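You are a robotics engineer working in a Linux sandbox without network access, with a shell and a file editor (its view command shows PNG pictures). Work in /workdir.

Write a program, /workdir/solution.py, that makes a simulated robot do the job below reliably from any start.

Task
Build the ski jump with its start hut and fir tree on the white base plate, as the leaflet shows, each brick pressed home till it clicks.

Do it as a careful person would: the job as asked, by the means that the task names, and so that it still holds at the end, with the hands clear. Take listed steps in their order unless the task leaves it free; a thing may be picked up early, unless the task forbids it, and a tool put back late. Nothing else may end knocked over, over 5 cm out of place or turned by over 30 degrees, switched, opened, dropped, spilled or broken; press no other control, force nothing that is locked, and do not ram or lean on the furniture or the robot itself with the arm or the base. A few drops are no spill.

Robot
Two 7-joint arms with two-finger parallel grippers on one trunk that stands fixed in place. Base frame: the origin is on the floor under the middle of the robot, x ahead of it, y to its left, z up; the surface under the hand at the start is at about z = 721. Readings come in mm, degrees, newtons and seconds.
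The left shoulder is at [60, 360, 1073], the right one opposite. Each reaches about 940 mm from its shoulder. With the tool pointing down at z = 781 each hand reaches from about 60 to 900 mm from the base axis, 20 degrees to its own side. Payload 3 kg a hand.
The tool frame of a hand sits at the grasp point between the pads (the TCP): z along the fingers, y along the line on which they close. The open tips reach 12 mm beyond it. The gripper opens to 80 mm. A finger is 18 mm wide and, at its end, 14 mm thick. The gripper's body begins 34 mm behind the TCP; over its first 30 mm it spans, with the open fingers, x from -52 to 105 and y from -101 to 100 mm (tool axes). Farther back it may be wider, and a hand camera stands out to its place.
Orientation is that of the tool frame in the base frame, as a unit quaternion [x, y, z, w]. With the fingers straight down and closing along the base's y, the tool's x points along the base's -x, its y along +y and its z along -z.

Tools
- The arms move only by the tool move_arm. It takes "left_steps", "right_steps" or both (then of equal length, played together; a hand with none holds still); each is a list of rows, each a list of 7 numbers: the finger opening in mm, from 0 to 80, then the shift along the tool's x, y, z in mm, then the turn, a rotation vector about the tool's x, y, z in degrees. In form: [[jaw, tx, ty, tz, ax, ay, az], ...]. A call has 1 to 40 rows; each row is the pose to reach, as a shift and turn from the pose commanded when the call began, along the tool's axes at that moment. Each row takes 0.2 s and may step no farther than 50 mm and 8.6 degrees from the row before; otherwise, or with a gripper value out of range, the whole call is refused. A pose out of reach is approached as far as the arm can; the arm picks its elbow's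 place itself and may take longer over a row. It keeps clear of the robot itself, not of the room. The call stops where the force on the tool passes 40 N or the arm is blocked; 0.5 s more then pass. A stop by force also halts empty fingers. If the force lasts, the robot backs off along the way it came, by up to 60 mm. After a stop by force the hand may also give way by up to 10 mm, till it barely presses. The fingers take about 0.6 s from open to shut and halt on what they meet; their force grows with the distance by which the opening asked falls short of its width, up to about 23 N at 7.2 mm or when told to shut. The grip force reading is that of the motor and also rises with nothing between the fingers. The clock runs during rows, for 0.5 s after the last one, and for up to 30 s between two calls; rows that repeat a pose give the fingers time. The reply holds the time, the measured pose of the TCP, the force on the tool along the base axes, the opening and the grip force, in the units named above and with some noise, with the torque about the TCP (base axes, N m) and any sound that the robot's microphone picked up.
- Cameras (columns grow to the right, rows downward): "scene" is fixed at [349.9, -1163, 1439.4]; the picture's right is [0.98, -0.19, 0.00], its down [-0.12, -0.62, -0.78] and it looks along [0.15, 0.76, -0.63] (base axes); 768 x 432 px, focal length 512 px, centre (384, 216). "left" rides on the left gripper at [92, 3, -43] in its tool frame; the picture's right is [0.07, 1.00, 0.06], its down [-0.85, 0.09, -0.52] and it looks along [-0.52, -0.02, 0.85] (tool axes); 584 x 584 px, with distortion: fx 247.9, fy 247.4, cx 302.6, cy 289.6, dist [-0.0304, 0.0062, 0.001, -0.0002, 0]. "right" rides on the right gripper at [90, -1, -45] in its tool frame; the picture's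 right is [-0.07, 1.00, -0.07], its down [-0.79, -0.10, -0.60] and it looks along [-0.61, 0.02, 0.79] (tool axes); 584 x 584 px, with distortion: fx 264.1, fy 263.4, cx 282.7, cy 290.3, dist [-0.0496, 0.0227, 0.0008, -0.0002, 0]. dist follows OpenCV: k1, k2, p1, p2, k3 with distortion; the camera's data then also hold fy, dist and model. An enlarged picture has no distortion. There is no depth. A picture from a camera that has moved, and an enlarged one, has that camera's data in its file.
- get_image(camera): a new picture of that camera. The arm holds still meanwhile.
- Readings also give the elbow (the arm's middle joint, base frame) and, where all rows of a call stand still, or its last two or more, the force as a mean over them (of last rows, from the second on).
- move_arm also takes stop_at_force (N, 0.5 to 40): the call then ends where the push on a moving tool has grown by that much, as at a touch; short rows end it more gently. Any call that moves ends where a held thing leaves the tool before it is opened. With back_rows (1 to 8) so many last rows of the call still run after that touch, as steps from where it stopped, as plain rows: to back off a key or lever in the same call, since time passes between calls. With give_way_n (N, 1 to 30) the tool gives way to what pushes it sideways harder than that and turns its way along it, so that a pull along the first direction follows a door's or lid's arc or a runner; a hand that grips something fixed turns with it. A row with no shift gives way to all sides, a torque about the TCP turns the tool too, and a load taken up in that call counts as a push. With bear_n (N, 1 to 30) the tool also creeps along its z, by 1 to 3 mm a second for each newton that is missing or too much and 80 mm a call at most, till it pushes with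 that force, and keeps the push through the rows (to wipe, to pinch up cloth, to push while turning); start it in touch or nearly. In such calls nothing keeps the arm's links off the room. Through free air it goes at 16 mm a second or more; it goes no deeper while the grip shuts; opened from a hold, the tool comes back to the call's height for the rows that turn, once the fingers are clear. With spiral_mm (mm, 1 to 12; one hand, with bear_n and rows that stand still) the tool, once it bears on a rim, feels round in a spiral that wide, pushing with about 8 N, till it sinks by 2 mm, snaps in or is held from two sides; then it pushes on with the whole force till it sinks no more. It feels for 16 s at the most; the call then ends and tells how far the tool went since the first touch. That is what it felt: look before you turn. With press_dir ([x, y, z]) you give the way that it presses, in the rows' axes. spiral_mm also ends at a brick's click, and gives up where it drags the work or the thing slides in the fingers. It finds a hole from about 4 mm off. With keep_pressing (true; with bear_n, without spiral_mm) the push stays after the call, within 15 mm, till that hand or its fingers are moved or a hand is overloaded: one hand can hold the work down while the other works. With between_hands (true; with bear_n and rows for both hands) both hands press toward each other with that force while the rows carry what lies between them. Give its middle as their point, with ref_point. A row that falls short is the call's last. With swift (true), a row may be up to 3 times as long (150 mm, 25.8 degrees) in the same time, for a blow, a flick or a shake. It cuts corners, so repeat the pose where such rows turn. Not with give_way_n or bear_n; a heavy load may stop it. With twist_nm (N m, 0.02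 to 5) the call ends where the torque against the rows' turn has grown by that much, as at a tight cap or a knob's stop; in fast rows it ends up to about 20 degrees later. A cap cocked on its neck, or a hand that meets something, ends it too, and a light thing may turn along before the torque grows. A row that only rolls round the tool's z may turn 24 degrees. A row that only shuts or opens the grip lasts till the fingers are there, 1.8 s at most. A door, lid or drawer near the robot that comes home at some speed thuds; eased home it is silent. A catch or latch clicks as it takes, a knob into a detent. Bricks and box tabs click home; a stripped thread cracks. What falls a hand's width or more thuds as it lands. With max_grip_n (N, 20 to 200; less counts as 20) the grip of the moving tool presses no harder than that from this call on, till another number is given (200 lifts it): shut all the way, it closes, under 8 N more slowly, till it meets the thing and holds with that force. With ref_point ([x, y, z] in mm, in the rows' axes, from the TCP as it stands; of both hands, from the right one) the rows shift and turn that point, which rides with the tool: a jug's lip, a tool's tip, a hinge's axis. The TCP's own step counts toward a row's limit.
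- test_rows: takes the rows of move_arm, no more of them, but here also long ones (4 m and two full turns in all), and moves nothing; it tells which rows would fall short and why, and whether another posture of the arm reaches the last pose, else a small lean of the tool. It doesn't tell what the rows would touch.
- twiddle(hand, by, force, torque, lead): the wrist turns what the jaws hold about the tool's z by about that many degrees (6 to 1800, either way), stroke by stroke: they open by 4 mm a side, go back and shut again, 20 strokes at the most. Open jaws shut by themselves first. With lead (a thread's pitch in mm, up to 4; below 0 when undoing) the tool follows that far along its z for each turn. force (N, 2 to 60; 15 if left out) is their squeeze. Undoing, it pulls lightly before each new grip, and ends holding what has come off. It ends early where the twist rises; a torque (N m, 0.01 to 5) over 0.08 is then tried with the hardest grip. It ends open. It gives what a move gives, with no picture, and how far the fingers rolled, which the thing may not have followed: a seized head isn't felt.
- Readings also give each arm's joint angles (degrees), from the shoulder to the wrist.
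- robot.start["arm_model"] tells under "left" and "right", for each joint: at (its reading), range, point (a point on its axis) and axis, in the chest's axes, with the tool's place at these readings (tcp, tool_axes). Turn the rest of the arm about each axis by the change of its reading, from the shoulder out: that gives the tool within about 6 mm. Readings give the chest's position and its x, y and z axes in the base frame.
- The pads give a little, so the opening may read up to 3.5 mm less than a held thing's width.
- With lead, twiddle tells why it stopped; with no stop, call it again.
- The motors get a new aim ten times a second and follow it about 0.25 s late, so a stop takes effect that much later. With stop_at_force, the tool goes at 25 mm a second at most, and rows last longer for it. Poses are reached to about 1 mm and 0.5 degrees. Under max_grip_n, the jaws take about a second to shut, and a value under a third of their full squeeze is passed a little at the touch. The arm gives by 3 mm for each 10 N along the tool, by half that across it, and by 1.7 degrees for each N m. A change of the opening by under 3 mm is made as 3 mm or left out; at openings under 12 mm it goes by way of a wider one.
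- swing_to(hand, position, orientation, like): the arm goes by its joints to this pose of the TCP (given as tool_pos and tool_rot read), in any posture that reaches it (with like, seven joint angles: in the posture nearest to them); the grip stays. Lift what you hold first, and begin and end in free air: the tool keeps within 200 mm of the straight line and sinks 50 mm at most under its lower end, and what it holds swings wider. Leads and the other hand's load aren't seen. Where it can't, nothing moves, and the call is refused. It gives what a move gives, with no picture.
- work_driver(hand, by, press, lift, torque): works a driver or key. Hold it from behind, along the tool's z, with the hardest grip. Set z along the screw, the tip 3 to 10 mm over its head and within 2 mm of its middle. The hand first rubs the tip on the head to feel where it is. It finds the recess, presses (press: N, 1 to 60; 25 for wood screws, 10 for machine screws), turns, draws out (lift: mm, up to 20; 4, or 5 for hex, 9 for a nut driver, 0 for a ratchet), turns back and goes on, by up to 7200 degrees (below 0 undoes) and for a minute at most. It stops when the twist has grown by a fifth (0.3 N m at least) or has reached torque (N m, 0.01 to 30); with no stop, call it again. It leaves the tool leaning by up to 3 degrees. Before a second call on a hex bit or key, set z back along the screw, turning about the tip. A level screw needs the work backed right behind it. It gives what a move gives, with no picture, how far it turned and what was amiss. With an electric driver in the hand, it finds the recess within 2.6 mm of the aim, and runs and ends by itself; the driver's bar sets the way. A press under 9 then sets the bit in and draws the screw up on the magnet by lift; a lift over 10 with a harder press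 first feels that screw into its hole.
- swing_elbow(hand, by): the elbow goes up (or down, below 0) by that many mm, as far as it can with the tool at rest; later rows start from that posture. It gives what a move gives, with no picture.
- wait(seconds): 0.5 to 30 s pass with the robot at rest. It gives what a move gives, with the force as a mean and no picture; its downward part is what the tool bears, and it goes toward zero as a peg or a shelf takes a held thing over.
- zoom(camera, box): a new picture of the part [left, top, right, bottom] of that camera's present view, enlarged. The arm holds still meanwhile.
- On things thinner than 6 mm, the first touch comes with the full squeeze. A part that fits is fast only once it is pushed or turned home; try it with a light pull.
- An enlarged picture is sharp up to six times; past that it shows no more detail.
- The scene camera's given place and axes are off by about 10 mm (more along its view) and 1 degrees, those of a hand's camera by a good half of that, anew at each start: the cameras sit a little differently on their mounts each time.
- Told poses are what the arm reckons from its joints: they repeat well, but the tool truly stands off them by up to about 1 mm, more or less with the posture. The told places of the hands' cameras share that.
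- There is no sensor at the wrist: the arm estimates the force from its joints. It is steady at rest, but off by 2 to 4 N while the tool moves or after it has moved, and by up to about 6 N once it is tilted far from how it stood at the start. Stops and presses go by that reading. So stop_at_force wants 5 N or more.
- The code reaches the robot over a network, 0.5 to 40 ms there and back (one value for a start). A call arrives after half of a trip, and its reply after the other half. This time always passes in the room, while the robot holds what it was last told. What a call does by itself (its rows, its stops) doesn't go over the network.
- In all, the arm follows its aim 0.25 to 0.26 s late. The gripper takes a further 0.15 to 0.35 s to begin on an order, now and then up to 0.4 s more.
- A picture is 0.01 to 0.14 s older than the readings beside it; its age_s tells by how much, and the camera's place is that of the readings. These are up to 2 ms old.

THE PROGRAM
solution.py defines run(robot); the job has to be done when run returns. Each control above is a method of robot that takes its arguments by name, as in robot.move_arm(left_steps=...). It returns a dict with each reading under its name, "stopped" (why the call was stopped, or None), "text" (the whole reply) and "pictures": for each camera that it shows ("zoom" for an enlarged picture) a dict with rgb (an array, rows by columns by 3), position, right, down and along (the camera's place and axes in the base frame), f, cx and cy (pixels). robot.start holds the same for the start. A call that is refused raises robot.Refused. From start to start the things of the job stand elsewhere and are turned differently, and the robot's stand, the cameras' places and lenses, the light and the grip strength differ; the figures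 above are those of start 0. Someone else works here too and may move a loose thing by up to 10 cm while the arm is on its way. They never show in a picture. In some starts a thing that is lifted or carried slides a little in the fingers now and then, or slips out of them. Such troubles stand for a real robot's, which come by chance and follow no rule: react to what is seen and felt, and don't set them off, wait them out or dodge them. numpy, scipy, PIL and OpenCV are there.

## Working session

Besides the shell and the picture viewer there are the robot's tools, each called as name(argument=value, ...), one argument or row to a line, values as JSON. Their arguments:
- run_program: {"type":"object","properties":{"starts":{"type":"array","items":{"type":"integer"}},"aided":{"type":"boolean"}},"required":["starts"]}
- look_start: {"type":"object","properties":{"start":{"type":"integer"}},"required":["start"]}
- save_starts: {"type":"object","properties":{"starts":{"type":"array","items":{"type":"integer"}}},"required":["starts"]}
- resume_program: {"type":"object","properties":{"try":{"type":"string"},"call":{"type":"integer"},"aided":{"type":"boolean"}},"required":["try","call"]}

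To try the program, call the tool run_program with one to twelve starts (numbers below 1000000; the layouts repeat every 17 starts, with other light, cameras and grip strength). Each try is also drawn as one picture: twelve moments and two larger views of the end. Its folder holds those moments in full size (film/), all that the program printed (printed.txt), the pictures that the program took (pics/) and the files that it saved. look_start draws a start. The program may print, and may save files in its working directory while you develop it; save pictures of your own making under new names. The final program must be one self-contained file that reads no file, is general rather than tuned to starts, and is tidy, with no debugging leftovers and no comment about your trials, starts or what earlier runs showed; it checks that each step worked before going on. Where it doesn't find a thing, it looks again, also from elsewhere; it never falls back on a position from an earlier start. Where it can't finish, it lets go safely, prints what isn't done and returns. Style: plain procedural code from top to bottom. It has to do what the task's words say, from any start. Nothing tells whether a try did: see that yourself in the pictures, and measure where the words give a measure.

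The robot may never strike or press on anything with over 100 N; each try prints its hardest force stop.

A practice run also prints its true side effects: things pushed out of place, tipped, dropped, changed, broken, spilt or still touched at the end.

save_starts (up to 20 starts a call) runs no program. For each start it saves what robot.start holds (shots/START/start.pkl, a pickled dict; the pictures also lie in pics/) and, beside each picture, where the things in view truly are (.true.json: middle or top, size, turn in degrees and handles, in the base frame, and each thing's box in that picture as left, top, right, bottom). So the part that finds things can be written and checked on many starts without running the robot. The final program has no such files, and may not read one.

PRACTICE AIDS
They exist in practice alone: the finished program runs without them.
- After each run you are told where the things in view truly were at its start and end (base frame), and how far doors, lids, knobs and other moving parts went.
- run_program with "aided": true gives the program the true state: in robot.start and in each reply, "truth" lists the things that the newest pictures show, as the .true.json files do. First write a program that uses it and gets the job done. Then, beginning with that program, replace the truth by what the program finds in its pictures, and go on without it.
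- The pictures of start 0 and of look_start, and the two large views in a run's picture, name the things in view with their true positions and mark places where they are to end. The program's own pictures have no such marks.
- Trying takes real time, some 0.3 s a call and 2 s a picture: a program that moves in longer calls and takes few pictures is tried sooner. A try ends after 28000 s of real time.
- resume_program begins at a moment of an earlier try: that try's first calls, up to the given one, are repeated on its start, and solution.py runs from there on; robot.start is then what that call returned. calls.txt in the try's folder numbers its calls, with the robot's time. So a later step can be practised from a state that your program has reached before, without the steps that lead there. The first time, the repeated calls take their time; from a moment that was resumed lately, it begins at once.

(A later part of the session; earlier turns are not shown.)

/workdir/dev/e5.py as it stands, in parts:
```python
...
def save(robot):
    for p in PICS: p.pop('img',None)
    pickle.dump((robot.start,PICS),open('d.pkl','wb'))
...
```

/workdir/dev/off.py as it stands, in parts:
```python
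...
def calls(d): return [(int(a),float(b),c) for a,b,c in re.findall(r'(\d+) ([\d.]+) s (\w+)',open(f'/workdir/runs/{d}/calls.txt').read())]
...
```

run_program(
  starts=[1000,1001,1002,1003,1004,1005,1006,1007,1008,1009,1010,1011],
  aided=false,
)

```text
start 1000: the program ran to its end; ended at 687 s after 525 calls; force stops 2, the hardest at 40 N; side effects: none; picture: runs/044_start1000/film.png
truly, at the start (base frame, mm): white base plate middle [599.0, -369.0, 728.0], turned 121.0 degrees; grey two-by-four brick middle [839.0, -716.0, 735.0], turned 153.0 degrees; grey two-by-two brick middle [492.0, -161.0, 735.0], turned 125.0 degrees; blue two-by-three sloped brick middle [449.0, -207.0, 735.0], turned 147.0 degrees; red two-by-four brick middle [454.0, -15.0, 735.0], turned -54.0 degrees; blue two-by-three sloped brick middle [393.0, -276.0, 735.0], turned 135.0 degrees; grey two-by-two brick middle [797.0, -626.0, 735.0], turned 108.0 degrees; blue two-by-three sloped brick middle [646.0, -575.0, 735.0], turned -62.0 degrees; blue one-by-two building tile middle [364.0, -158.0, 726.0], turned -108.0 degrees; orange two-by-two sloped brick middle [453.0, -301.0, 735.0], turned 122.0 degrees; yellow three-by-four building plate middle [296.0, -136.0, 728.0], turned -43.0 degrees; red one-by-two window frame middle [605.0, -521.0, 744.0], turned -36.0 degrees; red one-by-two window frame middle [433.0, -74.0, 744.0], turned 107.0 degrees; black two-by-four building plate middle [812.0, -459.0, 728.0], turned -52.0 degrees; brown two-by-two brick middle [676.0, -633.0, 735.0], turned -62.0 degrees; red two-by-two sloped brick middle [764.0, -534.0, 735.0], turned 145.0 degrees
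truly, at the end (base frame, mm): white base plate middle [539.0, -412.0, 728.0], turned 121.0 degrees; grey two-by-four brick middle [479.0, -374.0, 741.0], turned -59.0 degrees; grey two-by-two brick middle [504.0, -415.0, 741.0], turned 31.0 degrees; blue two-by-three sloped brick middle [508.0, -422.0, 760.0], turned -59.0 degrees; red two-by-four brick middle [479.0, -374.0, 760.0], turned -59.0 degrees; blue two-by-three sloped brick middle [491.0, -394.0, 780.0], turned -59.0 degrees; blue two-by-three sloped brick middle [524.0, -449.0, 741.0], turned -59.0 degrees; blue one-by-two building tile middle [541.0, -477.0, 733.0], turned -149.0 degrees; orange two-by-two sloped brick middle [553.0, -497.0, 741.0], turned 121.0 degrees; yellow three-by-four building plate middle [475.0, -367.0, 792.0], turned -149.0 degrees; red one-by-two window frame middle [450.0, -372.0, 815.0], turned -59.0 degrees; red one-by-two window frame middle [491.0, -348.0, 815.0], turned -59.0 degrees; black two-by-four building plate middle [471.0, -360.0, 837.0], turned -149.0 degrees; red two-by-two sloped brick middle [484.0, -352.0, 850.0], turned 31.0 degrees; red two-by-two sloped brick middle [457.0, -368.0, 850.0], turned -149.0 degrees; green four-by-four building plate middle [591.0, -437.0, 754.0], turned -59.0 degrees
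The ski jump, the start hut and the fir tree are built.

start 1001: the program ran to its end; ended at 666 s after 545 calls; force stops 0; side effects: none; picture: runs/044_start1001/film.png
truly, at the start (base frame, mm): white base plate middle [666.0, -414.0, 715.0], turned 123.0 degrees; grey two-by-four brick middle [411.0, -223.0, 722.0], turned 107.0 degrees; grey two-by-two brick middle [605.0, -228.0, 722.0], turned 139.0 degrees; blue two-by-three sloped brick middle [663.0, -655.0, 722.0], turned -122.0 degrees; red two-by-four brick middle [487.0, -109.0, 722.0], turned 121.0 degrees; blue two-by-three sloped brick middle [536.0, -170.0, 722.0], turned -45.0 degrees; grey two-by-two brick middle [505.0, -369.0, 722.0], turned 159.0 degrees; blue two-by-three sloped brick middle [619.0, -700.0, 722.0], turned -56.0 degrees; blue one-by-two building tile middle [491.0, -284.0, 713.0], turned -60.0 degrees; orange two-by-two sloped brick middle [687.0, -761.0, 722.0], turned 144.0 degrees; yellow three-by-four building plate middle [583.0, -523.0, 715.0], turned -58.0 degrees; red one-by-two window frame middle [775.0, -575.0, 731.0], turned -39.0 degrees; red one-by-two window frame middle [403.0, -294.0, 731.0], turned 130.0 degrees; black two-by-four building plate middle [318.0, -200.0, 715.0], turned -63.0 degrees; brown two-by-two brick middle [762.0, -784.0, 722.0], turned -62.0 degrees; red two-by-two sloped brick middle [358.0, -103.0, 722.0], turned 98.0 degrees
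truly, at the end (base frame, mm): white base plate middle [667.0, -414.0, 715.0], turned 122.0 degrees; grey two-by-four brick middle [606.0, -377.0, 728.0], turned -58.0 degrees; grey two-by-two brick middle [598.0, -363.0, 767.0], turned -58.0 degrees; blue two-by-three sloped brick middle [652.0, -452.0, 728.0], turned -58.0 degrees; red two-by-four brick middle [606.0, -377.0, 747.0], turned -58.0 degrees; blue two-by-three sloped brick middle [619.0, -397.0, 767.0], turned -58.0 degrees; grey two-by-two brick middle [631.0, -418.0, 728.0], turned -148.0 degrees; blue two-by-three sloped brick middle [635.0, -424.0, 748.0], turned -58.0 degrees; blue one-by-two building tile middle [669.0, -479.0, 720.0], turned 32.0 degrees; orange two-by-two sloped brick middle [682.0, -499.0, 728.0], turned 122.0 degrees; yellow three-by-four building plate middle [602.0, -370.0, 779.0], turned -148.0 degrees; red one-by-two window frame middle [577.0, -376.0, 802.0], turned -58.0 degrees; red one-by-two window frame middle [618.0, -350.0, 802.0], turned 122.0 degrees; black two-by-four building plate middle [598.0, -363.0, 824.0], turned -148.0 degrees; red two-by-two sloped brick middle [611.0, -355.0, 837.0], turned 32.0 degrees; red two-by-two sloped brick middle [584.0, -371.0, 837.0], turned -148.0 degrees
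The ski jump, the start hut and the fir tree are built.

start 1002: the program ran to its end; ended at 637 s after 476 calls; force stops 1, the hardest at 40 N; side effects: none; picture: runs/044_start1002/film.png
truly, at the start (base frame, mm): white base plate middle [615.0, -345.0, 735.0], turned 130.0 degrees; grey two-by-four brick middle [366.0, -122.0, 741.0], turned 113.0 degrees; grey two-by-two brick middle [482.0, -354.0, 741.0], turned 138.0 degrees; blue two-by-three sloped brick middle [559.0, -196.0, 741.0], turned -47.0 degrees; red two-by-four brick middle [728.0, -771.0, 741.0], turned -65.0 degrees; blue two-by-three sloped brick middle [517.0, -517.0, 741.0], turned 95.0 degrees; grey two-by-two brick middle [702.0, -671.0, 741.0], turned 120.0 degrees; blue two-by-three sloped brick middle [585.0, -658.0, 741.0], turned -63.0 degrees; blue one-by-two building tile middle [301.0, -213.0, 732.0], turned -23.0 degrees; orange two-by-two sloped brick middle [755.0, -704.0, 741.0], turned 132.0 degrees; yellow three-by-four building plate middle [750.0, -571.0, 735.0], turned -60.0 degrees; red one-by-two window frame middle [624.0, -554.0, 751.0], turned -51.0 degrees; red one-by-two window frame middle [442.0, -133.0, 751.0], turned 116.0 degrees; black two-by-four building plate middle [278.0, -129.0, 735.0], turned -35.0 degrees; brown two-by-two brick middle [397.0, -199.0, 741.0], turned -46.0 degrees; red two-by-two sloped brick middle [368.0, -279.0, 741.0], turned 86.0 degrees
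truly, at the end (base frame, mm): white base plate middle [614.0, -346.0, 735.0], turned 129.0 degrees; grey two-by-four brick middle [549.0, -317.0, 747.0], turned -51.0 degrees; grey two-by-two brick middle [538.0, -304.0, 786.0], turned 39.0 degrees; blue two-by-three sloped brick middle [564.0, -335.0, 786.0], turned -51.0 degrees; red two-by-four brick middle [549.0, -317.0, 767.0], turned 129.0 degrees; blue two-by-three sloped brick middle [584.0, -360.0, 767.0], turned -51.0 degrees; grey two-by-two brick middle [579.0, -354.0, 747.0], turned -51.0 degrees; blue two-by-three sloped brick middle [604.0, -385.0, 747.0], turned -51.0 degrees; blue one-by-two building tile middle [624.0, -410.0, 739.0], turned 39.0 degrees; orange two-by-two sloped brick middle [640.0, -428.0, 747.0], turned 129.0 degrees; yellow three-by-four building plate middle [544.0, -311.0, 799.0], turned -141.0 degrees; red one-by-two window frame middle [557.0, -289.0, 821.0], turned -51.0 degrees; red one-by-two window frame middle [520.0, -320.0, 821.0], turned 129.0 degrees; black two-by-four building plate middle [539.0, -304.0, 843.0], turned -141.0 degrees; brown two-by-two brick middle [669.0, -363.0, 747.0], turned -51.0 degrees; red two-by-two sloped brick middle [551.0, -294.0, 856.0], turned 39.0 degrees
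The ski jump, the start hut and the fir tree are built.

start 1003: the program ran to its end; ended at 697 s after 525 calls; force stops 0; side effects: none; picture: runs/044_start1003/film.png
truly, at the start (base frame, mm): white base plate middle [567.0, -448.0, 727.0], turned 130.0 degrees; grey two-by-four brick middle [541.0, -629.0, 733.0], turned 136.0 degrees; grey two-by-two brick middle [401.0, -418.0, 733.0], turned 82.0 degrees; blue two-by-three sloped brick middle [388.0, -249.0, 733.0], turned -58.0 degrees; red two-by-four brick middle [648.0, -668.0, 733.0], turned -125.0 degrees; blue two-by-three sloped brick middle [702.0, -613.0, 733.0], turned 59.0 degrees; grey two-by-two brick middle [586.0, -704.0, 733.0], turned 142.0 degrees; blue two-by-three sloped brick middle [782.0, -771.0, 733.0], turned -55.0 degrees; blue one-by-two building tile middle [349.0, -337.0, 724.0], turned -86.0 degrees; orange two-by-two sloped brick middle [519.0, -551.0, 733.0], turned 93.0 degrees; yellow three-by-four building plate middle [796.0, -636.0, 727.0], turned 25.0 degrees; red one-by-two window frame middle [641.0, -577.0, 743.0], turned -51.0 degrees; red one-by-two window frame middle [435.0, -138.0, 743.0], turned 139.0 degrees; black two-by-four building plate middle [282.0, -148.0, 727.0], turned -54.0 degrees; brown two-by-two brick middle [484.0, -265.0, 733.0], turned -61.0 degrees; red two-by-two sloped brick middle [527.0, -307.0, 733.0], turned 92.0 degrees
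truly, at the end (base frame, mm): white base plate middle [563.0, -445.0, 727.0], turned 129.0 degrees; grey two-by-four brick middle [498.0, -415.0, 739.0], turned -51.0 degrees; grey two-by-two brick middle [528.0, -453.0, 739.0], turned 129.0 degrees; blue two-by-three sloped brick middle [553.0, -484.0, 739.0], turned -51.0 degrees; red two-by-four brick middle [498.0, -415.0, 759.0], turned 129.0 degrees; blue two-by-three sloped brick middle [533.0, -459.0, 759.0], turned -51.0 degrees; grey two-by-two brick middle [488.0, -403.0, 778.0], turned 39.0 degrees; blue two-by-three sloped brick middle [513.0, -434.0, 778.0], turned -51.0 degrees; blue one-by-two building tile middle [573.0, -509.0, 731.0], turned 39.0 degrees; orange two-by-two sloped brick middle [588.0, -527.0, 740.0], turned 129.0 degrees; yellow three-by-four building plate middle [493.0, -409.0, 791.0], turned 39.0 degrees; red one-by-two window frame middle [507.0, -388.0, 813.0], turned -51.0 degrees; red one-by-two window frame middle [470.0, -418.0, 813.0], turned 129.0 degrees; black two-by-four building plate middle [488.0, -403.0, 835.0], turned -141.0 degrees; brown two-by-two brick middle [618.0, -462.0, 739.0], turned -51.0 degrees; red two-by-two sloped brick middle [476.0, -413.0, 848.0], turned -141.0 degrees
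The ski jump, the start hut and the fir tree are built.

start 1004: the program ran to its end; ended at 783 s after 589 calls; force stops 0; side effects: none; picture: runs/044_start1004/film.png
truly, at the start (base frame, mm): white base plate middle [625.0, -280.0, 730.0], turned 139.0 degrees; grey two-by-four brick middle [364.0, -89.0, 737.0], turned 115.0 degrees; grey two-by-two brick middle [453.0, -278.0, 737.0], turned 144.0 degrees; blue two-by-three sloped brick middle [797.0, -569.0, 737.0], turned -114.0 degrees; red two-by-four brick middle [389.0, -33.0, 737.0], turned -46.0 degrees; blue two-by-three sloped brick middle [673.0, -496.0, 737.0], turned 131.0 degrees; grey two-by-two brick middle [537.0, -36.0, 737.0], turned 152.0 degrees; blue two-by-three sloped brick middle [709.0, -574.0, 737.0], turned -37.0 degrees; blue one-by-two building tile middle [475.0, -133.0, 728.0], turned -49.0 degrees; orange two-by-two sloped brick middle [847.0, -453.0, 737.0], turned 156.0 degrees; yellow three-by-four building plate middle [927.0, -470.0, 730.0], turned -45.0 degrees; red one-by-two window frame middle [657.0, -434.0, 746.0], turned -49.0 degrees; red one-by-two window frame middle [506.0, -85.0, 746.0], turned 138.0 degrees; black two-by-four building plate middle [304.0, -110.0, 730.0], turned -66.0 degrees; brown two-by-two brick middle [456.0, -22.0, 737.0], turned -26.0 degrees; red two-by-two sloped brick middle [525.0, -174.0, 737.0], turned 127.0 degrees
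truly, at the end (base frame, mm): white base plate middle [650.0, -272.0, 730.0], turned 139.0 degrees; grey two-by-four brick middle [581.0, -254.0, 743.0], turned -41.0 degrees; grey two-by-two brick middle [617.0, -286.0, 743.0], turned 49.0 degrees; blue two-by-three sloped brick middle [647.0, -312.0, 743.0], turned -41.0 degrees; red two-by-four brick middle [581.0, -254.0, 762.0], turned 139.0 degrees; blue two-by-three sloped brick middle [623.0, -291.0, 762.0], turned -41.0 degrees; grey two-by-two brick middle [569.0, -244.0, 782.0], turned 139.0 degrees; blue two-by-three sloped brick middle [599.0, -270.0, 782.0], turned -41.0 degrees; blue one-by-two building tile middle [672.0, -333.0, 735.0], turned 49.0 degrees; orange two-by-two sloped brick middle [690.0, -349.0, 743.0], turned 139.0 degrees; yellow three-by-four building plate middle [575.0, -249.0, 794.0], turned 49.0 degrees; red one-by-two window frame middle [585.0, -226.0, 817.0], turned -41.0 degrees; red one-by-two window frame middle [554.0, -262.0, 817.0], turned 139.0 degrees; black two-by-four building plate middle [570.0, -244.0, 839.0], turned -131.0 degrees; brown two-by-two brick middle [708.0, -280.0, 743.0], turned -131.0 degrees; red two-by-two sloped brick middle [580.0, -232.0, 852.0], turned 49.0 degrees
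The ski jump, the start hut and the fir tree are built.

start 1005: the program ran to its end; ended at 850 s after 686 calls; force stops 1, the hardest at 40 N; side effects: none; picture: runs/044_start1005/film.png
truly, at the start (base frame, mm): white base plate middle [615.0, -395.0, 726.0], turned 116.0 degrees; grey two-by-four brick middle [824.0, -725.0, 732.0], turned 92.0 degrees; grey two-by-two brick middle [555.0, -217.0, 732.0], turned 140.0 degrees; blue two-by-three sloped brick middle [429.0, -214.0, 732.0], turned -31.0 degrees; red two-by-four brick middle [325.0, -101.0, 732.0], turned -64.0 degrees; blue two-by-three sloped brick middle [485.0, -113.0, 732.0], turned 107.0 degrees; grey two-by-two brick middle [699.0, -666.0, 732.0], turned 119.0 degrees; blue two-by-three sloped brick middle [635.0, -710.0, 732.0], turned 126.0 degrees; blue one-by-two building tile middle [441.0, -131.0, 724.0], turned -40.0 degrees; orange two-by-two sloped brick middle [448.0, -389.0, 732.0], turned 141.0 degrees; yellow three-by-four building plate middle [732.0, -530.0, 726.0], turned -50.0 degrees; red one-by-two window frame middle [524.0, -519.0, 742.0], turned -40.0 degrees; red one-by-two window frame middle [397.0, -252.0, 742.0], turned 150.0 degrees; black two-by-four building plate middle [419.0, -43.0, 726.0], turned -55.0 degrees; brown two-by-two brick middle [492.0, -8.0, 732.0], turned -19.0 degrees; red two-by-two sloped brick middle [589.0, -634.0, 732.0], turned 127.0 degrees
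truly, at the end (base frame, mm): white base plate middle [618.0, -391.0, 726.0], turned 116.0 degrees; grey two-by-four brick middle [561.0, -348.0, 739.0], turned -64.0 degrees; grey two-by-two brick middle [554.0, -333.0, 777.0], turned -64.0 degrees; blue two-by-three sloped brick middle [571.0, -369.0, 777.0], turned -64.0 degrees; red two-by-four brick middle [561.0, -348.0, 758.0], turned 116.0 degrees; blue two-by-three sloped brick middle [586.0, -398.0, 758.0], turned -64.0 degrees; grey two-by-two brick middle [582.0, -391.0, 739.0], turned -154.0 degrees; blue two-by-three sloped brick middle [600.0, -426.0, 739.0], turned -64.0 degrees; blue one-by-two building tile middle [614.0, -455.0, 730.0], turned 26.0 degrees; orange two-by-two sloped brick middle [624.0, -477.0, 739.0], turned 116.0 degrees; yellow three-by-four building plate middle [557.0, -340.0, 790.0], turned -154.0 degrees; red one-by-two window frame middle [575.0, -322.0, 812.0], turned -64.0 degrees; red one-by-two window frame middle [532.0, -344.0, 813.0], turned 116.0 degrees; black two-by-four building plate middle [554.0, -333.0, 835.0], turned -154.0 degrees; brown two-by-two brick middle [668.0, -420.0, 739.0], turned -64.0 degrees; red two-by-two sloped brick middle [569.0, -326.0, 848.0], turned 26.0 degrees
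The ski jump, the start hut and the fir tree are built.

start 1006: the program ran to its end; ended at 661 s after 495 calls; force stops 1, the hardest at 40 N; side effects: none; picture: runs/044_start1006/film.png
truly, at the start (base frame, mm): white base plate middle [656.0, -310.0, 723.0], turned 138.0 degrees; grey two-by-four brick middle [448.0, 43.0, 730.0], turned 149.0 degrees; grey two-by-two brick middle [666.0, -492.0, 730.0], turned 178.0 degrees; blue two-by-three sloped brick middle [773.0, -396.0, 730.0], turned -134.0 degrees; red two-by-four brick middle [362.0, -36.0, 730.0], turned -44.0 degrees; blue two-by-three sloped brick middle [457.0, -112.0, 730.0], turned 143.0 degrees; grey two-by-two brick middle [898.0, -533.0, 730.0], turned 168.0 degrees; blue two-by-three sloped brick middle [714.0, -549.0, 730.0], turned -38.0 degrees; blue one-by-two building tile middle [367.0, -102.0, 721.0], turned -61.0 degrees; orange two-by-two sloped brick middle [404.0, -192.0, 730.0], turned 120.0 degrees; yellow three-by-four building plate middle [840.0, -341.0, 723.0], turned -41.0 degrees; red one-by-two window frame middle [723.0, -456.0, 739.0], turned -65.0 degrees; red one-by-two window frame middle [463.0, -24.0, 739.0], turned 113.0 degrees; black two-by-four building plate middle [302.0, -75.0, 723.0], turned -64.0 degrees; brown two-by-two brick middle [550.0, -192.0, 730.0], turned -72.0 degrees; red two-by-two sloped brick middle [570.0, -134.0, 730.0], turned 145.0 degrees
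truly, at the end (base frame, mm): white base plate middle [650.0, -305.0, 723.0], turned 138.0 degrees; grey two-by-four brick middle [581.0, -287.0, 736.0], turned -42.0 degrees; grey two-by-two brick middle [617.0, -319.0, 736.0], turned -132.0 degrees; blue two-by-three sloped brick middle [647.0, -345.0, 736.0], turned -42.0 degrees; red two-by-four brick middle [581.0, -287.0, 755.0], turned 138.0 degrees; blue two-by-three sloped brick middle [623.0, -324.0, 755.0], turned -42.0 degrees; grey two-by-two brick middle [569.0, -276.0, 775.0], turned 48.0 degrees; blue two-by-three sloped brick middle [599.0, -303.0, 775.0], turned -42.0 degrees; blue one-by-two building tile middle [671.0, -366.0, 728.0], turned -132.0 degrees; orange two-by-two sloped brick middle [689.0, -382.0, 736.0], turned 138.0 degrees; yellow three-by-four building plate middle [575.0, -282.0, 787.0], turned -132.0 degrees; red one-by-two window frame middle [553.0, -294.0, 810.0], turned -42.0 degrees; red one-by-two window frame middle [585.0, -258.0, 810.0], turned -42.0 degrees; black two-by-four building plate middle [569.0, -276.0, 832.0], turned -132.0 degrees; brown two-by-two brick middle [707.0, -313.0, 736.0], turned 138.0 degrees; red two-by-two sloped brick middle [580.0, -264.0, 845.0], turned 49.0 degrees
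The ski jump, the start hut and the fir tree are built.

start 1007: the program ran to its end; ended at 687 s after 531 calls; force stops 0; side effects: none; picture: runs/044_start1007/film.png
truly, at the start (base frame, mm): white base plate middle [667.0, -317.0, 727.0], turned 133.0 degrees; grey two-by-four brick middle [774.0, -736.0, 733.0], turned 126.0 degrees; grey two-by-two brick middle [512.0, -231.0, 733.0], turned 133.0 degrees; blue two-by-three sloped brick middle [681.0, -670.0, 733.0], turned -22.0 degrees; red two-by-four brick middle [638.0, -599.0, 733.0], turned 138.0 degrees; blue two-by-three sloped brick middle [556.0, -526.0, 733.0], turned 110.0 degrees; grey two-by-two brick middle [742.0, -618.0, 733.0], turned 149.0 degrees; blue two-by-three sloped brick middle [474.0, -6.0, 733.0], turned 117.0 degrees; blue one-by-two building tile middle [456.0, -208.0, 725.0], turned -86.0 degrees; orange two-by-two sloped brick middle [366.0, -42.0, 733.0], turned 130.0 degrees; yellow three-by-four building plate middle [300.0, -151.0, 727.0], turned -45.0 degrees; red one-by-two window frame middle [662.0, -564.0, 743.0], turned -47.0 degrees; red one-by-two window frame middle [455.0, -158.0, 743.0], turned 113.0 degrees; black two-by-four building plate middle [784.0, -449.0, 727.0], turned -75.0 degrees; brown two-by-two brick middle [503.0, -114.0, 733.0], turned -30.0 degrees; red two-by-two sloped brick middle [446.0, -324.0, 733.0], turned 123.0 degrees
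truly, at the end (base frame, mm): white base plate middle [667.0, -315.0, 727.0], turned 132.0 degrees; grey two-by-four brick middle [600.0, -289.0, 740.0], turned -48.0 degrees; grey two-by-two brick middle [632.0, -325.0, 740.0], turned -48.0 degrees; blue two-by-three sloped brick middle [616.0, -307.0, 778.0], turned -48.0 degrees; red two-by-four brick middle [600.0, -289.0, 759.0], turned 132.0 degrees; blue two-by-three sloped brick middle [659.0, -354.0, 740.0], turned -48.0 degrees; grey two-by-two brick middle [590.0, -277.0, 778.0], turned 42.0 degrees; blue two-by-three sloped brick middle [638.0, -330.0, 759.0], turned -48.0 degrees; blue one-by-two building tile middle [680.0, -378.0, 731.0], turned 42.0 degrees; orange two-by-two sloped brick middle [696.0, -396.0, 740.0], turned 132.0 degrees; yellow three-by-four building plate middle [595.0, -283.0, 791.0], turned -138.0 degrees; red one-by-two window frame middle [608.0, -261.0, 813.0], turned -48.0 degrees; red one-by-two window frame middle [572.0, -293.0, 813.0], turned 132.0 degrees; black two-by-four building plate middle [590.0, -276.0, 836.0], turned -138.0 degrees; brown two-by-two brick middle [723.0, -329.0, 740.0], turned -48.0 degrees; red two-by-two sloped brick middle [602.0, -266.0, 849.0], turned 42.0 degrees
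The ski jump, the start hut and the fir tree are built.

start 1008: the program ran to its end; ended at 691 s after 544 calls; force stops 0; side effects: none; picture: runs/044_start1008/film.png
truly, at the start (base frame, mm): white base plate middle [622.0, -431.0, 729.0], turned 121.0 degrees; grey two-by-four brick middle [750.0, -777.0, 736.0], turned -23.0 degrees; grey two-by-two brick middle [486.0, -231.0, 736.0], turned 116.0 degrees; blue two-by-three sloped brick middle [417.0, -62.0, 736.0], turned 102.0 degrees; red two-by-four brick middle [346.0, -141.0, 736.0], turned 138.0 degrees; blue two-by-three sloped brick middle [577.0, -613.0, 736.0], turned 114.0 degrees; grey two-by-two brick middle [538.0, -308.0, 736.0], turned 123.0 degrees; blue two-by-three sloped brick middle [393.0, -313.0, 736.0], turned 48.0 degrees; blue one-by-two building tile middle [343.0, -274.0, 727.0], turned -59.0 degrees; orange two-by-two sloped brick middle [711.0, -586.0, 736.0], turned 155.0 degrees; yellow three-by-four building plate middle [307.0, -192.0, 729.0], turned 129.0 degrees; red one-by-two window frame middle [535.0, -546.0, 745.0], turned -54.0 degrees; red one-by-two window frame middle [535.0, -83.0, 745.0], turned 105.0 degrees; black two-by-four building plate middle [737.0, -406.0, 729.0], turned 90.0 degrees; brown two-by-two brick middle [640.0, -595.0, 736.0], turned -50.0 degrees; red two-by-two sloped brick middle [638.0, -692.0, 736.0], turned 153.0 degrees
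truly, at the end (base frame, mm): white base plate middle [619.0, -426.0, 729.0], turned 121.0 degrees; grey two-by-four brick middle [559.0, -388.0, 742.0], turned 121.0 degrees; grey two-by-two brick middle [584.0, -429.0, 742.0], turned -59.0 degrees; blue two-by-three sloped brick middle [604.0, -463.0, 742.0], turned -59.0 degrees; red two-by-four brick middle [559.0, -388.0, 761.0], turned 121.0 degrees; blue two-by-three sloped brick middle [571.0, -409.0, 781.0], turned -59.0 degrees; grey two-by-two brick middle [551.0, -374.0, 781.0], turned 121.0 degrees; blue two-by-three sloped brick middle [588.0, -436.0, 761.0], turned -59.0 degrees; blue one-by-two building tile middle [621.0, -491.0, 734.0], turned 31.0 degrees; orange two-by-two sloped brick middle [633.0, -511.0, 742.0], turned 121.0 degrees; yellow three-by-four building plate middle [555.0, -381.0, 793.0], turned 31.0 degrees; red one-by-two window frame middle [571.0, -362.0, 816.0], turned -59.0 degrees; red one-by-two window frame middle [530.0, -387.0, 816.0], turned -59.0 degrees; black two-by-four building plate middle [551.0, -374.0, 838.0], turned -149.0 degrees; red two-by-two sloped brick middle [564.0, -366.0, 851.0], turned 31.0 degrees; red two-by-two sloped brick middle [537.0, -382.0, 851.0], turned -149.0 degrees
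The ski jump, the start hut and the fir tree are built.

start 1009: the program ran to its end; ended at 744 s after 564 calls; force stops 0; side effects: none; picture: runs/044_start1009/film.png
truly, at the start (base frame, mm): white base plate middle [563.0, -424.0, 729.0], turned 152.0 degrees; grey two-by-four brick middle [796.0, -765.0, 735.0], turned 153.0 degrees; grey two-by-two brick middle [561.0, -237.0, 735.0], turned 79.0 degrees; blue two-by-three sloped brick middle [399.0, -199.0, 735.0], turned 110.0 degrees; red two-by-four brick middle [501.0, -178.0, 735.0], turned -22.0 degrees; blue two-by-three sloped brick middle [687.0, -667.0, 735.0], turned 139.0 degrees; grey two-by-two brick middle [439.0, -280.0, 735.0], turned 114.0 degrees; blue two-by-three sloped brick middle [633.0, -622.0, 735.0], turned 176.0 degrees; blue one-by-two building tile middle [354.0, -213.0, 727.0], turned -65.0 degrees; orange two-by-two sloped brick middle [648.0, -715.0, 735.0], turned 125.0 degrees; yellow three-by-four building plate middle [803.0, -642.0, 729.0], turned 123.0 degrees; red one-by-two window frame middle [527.0, -579.0, 745.0], turned -61.0 degrees; red one-by-two window frame middle [450.0, -97.0, 745.0], turned 104.0 degrees; black two-by-four building plate middle [293.0, -181.0, 729.0], turned -49.0 degrees; brown two-by-two brick middle [361.0, -131.0, 735.0], turned -53.0 degrees; red two-by-two sloped brick middle [568.0, -634.0, 735.0], turned 136.0 degrees
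truly, at the end (base frame, mm): white base plate middle [561.0, -420.0, 729.0], turned 152.0 degrees; grey two-by-four brick middle [489.0, -418.0, 742.0], turned 152.0 degrees; grey two-by-two brick middle [475.0, -411.0, 780.0], turned 62.0 degrees; blue two-by-three sloped brick middle [511.0, -429.0, 780.0], turned -28.0 degrees; red two-by-four brick middle [489.0, -418.0, 761.0], turned 152.0 degrees; blue two-by-three sloped brick middle [539.0, -444.0, 761.0], turned -28.0 degrees; grey two-by-two brick middle [532.0, -441.0, 742.0], turned -118.0 degrees; blue two-by-three sloped brick middle [567.0, -459.0, 742.0], turned -28.0 degrees; blue one-by-two building tile middle [595.0, -474.0, 733.0], turned -118.0 degrees; orange two-by-two sloped brick middle [617.0, -485.0, 742.0], turned 152.0 degrees; yellow three-by-four building plate middle [482.0, -414.0, 793.0], turned 62.0 degrees; red one-by-two window frame middle [486.0, -389.0, 815.0], turned -28.0 degrees; red one-by-two window frame middle [464.0, -432.0, 815.0], turned -28.0 degrees; black two-by-four building plate middle [475.0, -410.0, 838.0], turned -118.0 degrees; red two-by-two sloped brick middle [483.0, -396.0, 851.0], turned 62.0 degrees; red two-by-two sloped brick middle [468.0, -425.0, 851.0], turned -118.0 degrees
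The ski jump, the start hut and the fir tree are built.

start 1010: the program ran to its end; ended at 692 s after 526 calls; force stops 1, the hardest at 40 N; side effects: none; picture: runs/044_start1010/film.png
truly, at the start (base frame, mm): white base plate middle [678.0, -286.0, 724.0], turned 116.0 degrees; grey two-by-four brick middle [477.0, -12.0, 730.0], turned -1.0 degrees; grey two-by-two brick middle [698.0, -611.0, 730.0], turned 160.0 degrees; blue two-by-three sloped brick middle [661.0, -556.0, 730.0], turned -164.0 degrees; red two-by-four brick middle [373.0, -111.0, 730.0], turned -41.0 degrees; blue two-by-three sloped brick middle [661.0, -468.0, 730.0], turned 149.0 degrees; grey two-by-two brick middle [824.0, -607.0, 730.0], turned 126.0 degrees; blue two-by-three sloped brick middle [520.0, -211.0, 730.0], turned -69.0 degrees; blue one-by-two building tile middle [406.0, -253.0, 722.0], turned -82.0 degrees; orange two-by-two sloped brick middle [457.0, -187.0, 730.0], turned 120.0 degrees; yellow three-by-four building plate middle [906.0, -447.0, 724.0], turned 7.0 degrees; red one-by-two window frame middle [568.0, -453.0, 740.0], turned -87.0 degrees; red one-by-two window frame middle [507.0, -153.0, 740.0], turned 155.0 degrees; black two-by-four building plate middle [319.0, -164.0, 724.0], turned -36.0 degrees; brown two-by-two brick middle [502.0, -364.0, 730.0], turned 0.0 degrees; red two-by-two sloped brick middle [463.0, -277.0, 730.0], turned 111.0 degrees
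truly, at the end (base frame, mm): white base plate middle [672.0, -289.0, 724.0], turned 115.0 degrees; grey two-by-four brick middle [616.0, -244.0, 736.0], turned -65.0 degrees; grey two-by-two brick middle [636.0, -288.0, 736.0], turned 24.0 degrees; blue two-by-three sloped brick middle [640.0, -295.0, 756.0], turned -65.0 degrees; red two-by-four brick middle [617.0, -244.0, 756.0], turned -66.0 degrees; blue two-by-three sloped brick middle [627.0, -266.0, 775.0], turned -66.0 degrees; grey two-by-two brick middle [610.0, -230.0, 775.0], turned -66.0 degrees; blue two-by-three sloped brick middle [653.0, -324.0, 737.0], turned -66.0 degrees; blue one-by-two building tile middle [666.0, -354.0, 728.0], turned -156.0 degrees; orange two-by-two sloped brick middle [676.0, -375.0, 737.0], turned 115.0 degrees; yellow three-by-four building plate middle [613.0, -237.0, 788.0], turned -156.0 degrees; red one-by-two window frame middle [632.0, -220.0, 810.0], turned -66.0 degrees; red one-by-two window frame middle [588.0, -240.0, 810.0], turned 114.0 degrees; black two-by-four building plate middle [610.0, -230.0, 833.0], turned -156.0 degrees; brown two-by-two brick middle [721.0, -320.0, 737.0], turned 24.0 degrees; red two-by-two sloped brick middle [625.0, -223.0, 845.0], turned 24.0 degrees
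The ski jump, the start hut and the fir tree are built.

start 1011: the program ran to its end; ended at 791 s after 644 calls; force stops 0; side effects: none; picture: runs/044_start1011/film.png
truly, at the start (base frame, mm): white base plate middle [709.0, -298.0, 733.0], turned 113.0 degrees; grey two-by-four brick middle [908.0, -593.0, 740.0], turned 116.0 degrees; grey two-by-two brick middle [694.0, -520.0, 740.0], turned 125.0 degrees; blue two-by-three sloped brick middle [527.0, -256.0, 740.0], turned 112.0 degrees; red two-by-four brick middle [478.0, -22.0, 740.0], turned -51.0 degrees; blue two-by-three sloped brick middle [776.0, -529.0, 740.0], turned -154.0 degrees; grey two-by-two brick middle [636.0, -162.0, 740.0], turned 123.0 degrees; blue two-by-three sloped brick middle [730.0, -591.0, 740.0], turned -34.0 degrees; blue one-by-two building tile middle [481.0, -125.0, 731.0], turned -45.0 degrees; orange two-by-two sloped brick middle [527.0, -93.0, 740.0], turned 166.0 degrees; yellow three-by-four building plate middle [926.0, -405.0, 733.0], turned -159.0 degrees; red one-by-two window frame middle [815.0, -477.0, 749.0], turned -46.0 degrees; red one-by-two window frame middle [571.0, -169.0, 749.0], turned 119.0 degrees; black two-by-four building plate middle [398.0, -57.0, 733.0], turned -58.0 degrees; brown two-by-two brick middle [891.0, -501.0, 740.0], turned -45.0 degrees; red two-by-two sloped brick middle [474.0, -300.0, 740.0], turned 126.0 degrees
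truly, at the end (base frame, mm): white base plate middle [707.0, -291.0, 733.0], turned 113.0 degrees; grey two-by-four brick middle [652.0, -245.0, 746.0], turned 113.0 degrees; grey two-by-two brick middle [671.0, -289.0, 746.0], turned -157.0 degrees; blue two-by-three sloped brick middle [662.0, -267.0, 785.0], turned -67.0 degrees; red two-by-four brick middle [652.0, -245.0, 766.0], turned 113.0 degrees; blue two-by-three sloped brick middle [687.0, -326.0, 746.0], turned -67.0 degrees; grey two-by-two brick middle [646.0, -230.0, 785.0], turned -67.0 degrees; blue two-by-three sloped brick middle [674.0, -297.0, 766.0], turned -67.0 degrees; blue one-by-two building tile middle [699.0, -355.0, 738.0], turned 24.0 degrees; orange two-by-two sloped brick middle [709.0, -378.0, 746.0], turned 113.0 degrees; yellow three-by-four building plate middle [649.0, -238.0, 798.0], turned -157.0 degrees; red one-by-two window frame middle [668.0, -221.0, 820.0], turned -67.0 degrees; red one-by-two window frame middle [624.0, -240.0, 820.0], turned 113.0 degrees; black two-by-four building plate middle [646.0, -230.0, 842.0], turned -157.0 degrees; brown two-by-two brick middle [755.0, -323.0, 746.0], turned 23.0 degrees; red two-by-two sloped brick middle [661.0, -224.0, 855.0], turned 23.0 degrees
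The ski jump, the start hut and the fir tree are built.
```

```bash
cd /workdir && ls runs/044_start1000 runs/044_start1000/film && cat dev/ev dev/ck && head -5 runs/044_start1000/calls.txt && python -c "
from PIL import Image
import glob
print(Image.open('runs/044_start1000/film.png').size)
for f in sorted(glob.glob('runs/044_start1000/film/*')): print(f, Image.open(f).size)
"
```

```text
runs/044_start1000:
calls.txt
film
film.png
pics
printed.txt
solution.py

runs/044_start1000/film:
00_0s.png
01_27s.png
02_69s.png
03_95s.png
04_120s.png
05_175s.png
06_218s.png
07_301s.png
08_374s.png
09_468s.png
10_645s.png
11_687s.png
#!/usr/bin/env python
import re,sys,glob
for d in sorted(sum([glob.glob(f'/workdir/runs/{a}*') for a in sys.argv[1:]],[])):
    t=open(d+'/printed.txt').read(); print('==',d.split('/')[-1])
    t=re.sub(r' +',' ',t).replace('[ ','[').replace('. ',' ').replace('.]',']').replace(' ]',']')
    head,*steps=t.split('\nSTEP ')
    for k,s in enumerate([head]+steps):
        ev=[]
        for l in s.split('\n')[1:]:
            l=l.strip(); w=l.split(' ')[0]
            if k==0 and w not in('missing','STOP','The','Traceback','File','Not') and 'Error' not in l: continue
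            if w=='search': ev.append('srch')
            elif w=='STOP': ev.append('STOP '+l.split()[1]+(' limit' if 'limit' in l else ' touch' if 'asked' in l else ' slip' if 'left the' in l else l[10:70])+' r'+''.join(re.findall(r'row (\d+)',l)))
            elif w=='put': ev.append('put '+l.split(' up ')[1].split(' ')[0])
            elif w=='INJECT': ev.append('INJ')
            elif w in('hint','fallen'):
                b=re.findall(r'\[([^\]]*)\]',l); ev.append(f"{w} {b[0]} u{b[1].split()[-1]} {l.split(']')[-1].strip()}")
            elif w=='refound':
                b=[float(x) for x in re.findall(r'\[([^\]]*)\]',l)[0].split()]
                if max(map(abs,b))>3 or float(l.split()[-1])<.6: ev.append(l)
            elif w in('gone','new','LOST','missing','Not','The','Traceback','File','no','A','swing','CHECK','drag') or 'Error' in l: ev.append(l[:60])
        n=s.count(' dab '); m=s.count(' seated ')
        if n>2: ev.append(f'dabs {n}')
        if m>2: ev.append(f'seated {m}')
        if ev and ev!=['put 1.0']: print(f'{k-1} '+(' '.join(re.findall(r"'([^']*)'",s.split('\n')[0])[1:])+' '+s.split('\n')[0].split()[-1].split('.')[0] if k else ''),'|'.join(ev)[:560])
#!/usr/bin/env python
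import re,sys,glob
for d in sorted(sum([glob.glob(f'/workdir/runs/{a}*') for a in sys.argv[1:]],[])):
    t=open(d+'/printed.txt').read(); out=[]
    for k,s in enumerate(t.split('\nSTEP ')[1:]):
        L=s.split('\n'); o=[]
        for i,l in enumerate(L):
            if 'heard' in l:
                n=next((m for m in L[i+1:i+3] if re.match(r' *(dab|press|steer)',m)),None)
                o.append(('' if 'click' in l else l.split()[1])+(f"{float(re.findall(r'\[([^]]*)',n)[0].split()[2]):.1f}" if n else L[i+1].split()[0]))
        se=[l for l in L if 'seated' in l]
        out.append(f"{k}:"+','.join(o[:4])+(f"({float(re.findall(r'\[([^]]*)',se[-1])[0].split()[2]):.1f} {se[-1].split()[-1][1:]})" if se else ''))
    print(d.split('/')[-1],' '.join(out))
1 3.9 s move_arm
2 5.6 s move_arm
3 5.6 s zoom
4 5.7 s zoom
5 7.8 s move_arm
(1280, 1000)
runs/044_start1000/film/00_0s.png (640, 400)
runs/044_start1000/film/01_27s.png (640, 400)
runs/044_start1000/film/02_69s.png (640, 400)
runs/044_start1000/film/03_95s.png (640, 400)
runs/044_start1000/film/04_120s.png (640, 400)
runs/044_start1000/film/05_175s.png (640, 400)
runs/044_start1000/film/06_218s.png (640, 400)
runs/044_start1000/film/07_301s.png (640, 400)
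runs/044_start1000/film/08_374s.png (640, 400)
runs/044_start1000/film/09_468s.png (640, 400)
runs/044_start1000/film/10_645s.png (640, 400)
runs/044_start1000/film/11_687s.png (640, 400)
```

View /workdir/runs/044_start1000/film.png

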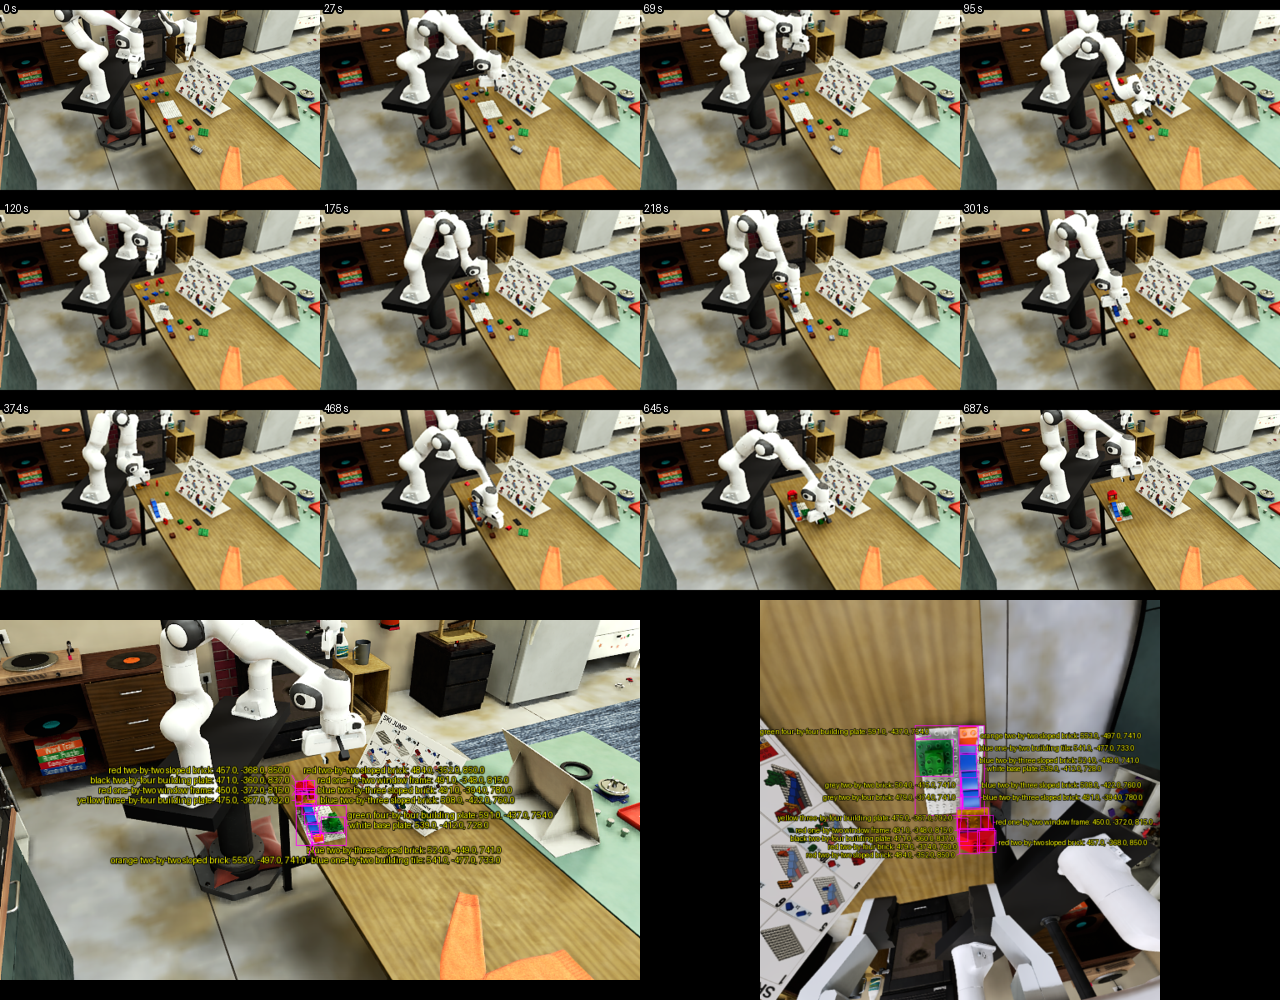

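```bash
cd /workdir && ls runs/044_start1000/pics | head -8; ls runs/044_start1000/pics | wc -l; python - <<'EOF'
from PIL import Image, ImageDraw
import glob
W=400
M=Image.new('RGB',(4*W,3*W))
for k,d in enumerate(sorted(glob.glob('runs/044_*'))):
    f=sorted(glob.glob(d+'/pics/*.png')+glob.glob(d+'/pics/*.jpg'))
    print(d,len(f),f[-1], sum('zoom' in l for l in open(d+'/calls.txt')))
    im=Image.open(f[-1]).convert('RGB').resize((W,W),Image.LANCZOS)
    ImageDraw.Draw(im).text((4,4),d[-4:],fill='yellow')
    M.paste(im,(k%4*W,k//4*W))
M.save('/tmp/end044.png')
EOF
cat runs/044_*/calls.txt | cut -d' ' -f4- | sort | uniq -c
```

```text
000_left.json
000_left.png
000_right.json
000_right.png
000_scene.json
000_scene.png
004_zoom.json
004_zoom.png
250
runs/044_start1000 125 runs/044_start1000/pics/573_zoom.png 122
runs/044_start1001 125 runs/044_start1001/pics/591_zoom.png 122
runs/044_start1002 109 runs/044_start1002/pics/522_zoom.png 106
runs/044_start1003 144 runs/044_start1003/pics/573_zoom.png 141
runs/044_start1004 160 runs/044_start1004/pics/639_zoom.png 157
runs/044_start1005 162 runs/044_start1005/pics/738_zoom.png 159
runs/044_start1006 115 runs/044_start1006/pics/540_zoom.png 112
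runs/044_start1007 122 runs/044_start1007/pics/578_zoom.png 119
runs/044_start1008 122 runs/044_start1008/pics/592_zoom.png 119
runs/044_start1009 132 runs/044_start1009/pics/612_zoom.png 129
runs/044_start1010 118 runs/044_start1010/pics/574_zoom.png 115
runs/044_start1011 139 runs/044_start1011/pics/693_zoom.png 136
   4714 move_arm
      5 swing_to
    394 test_rows
   1537 zoom
```

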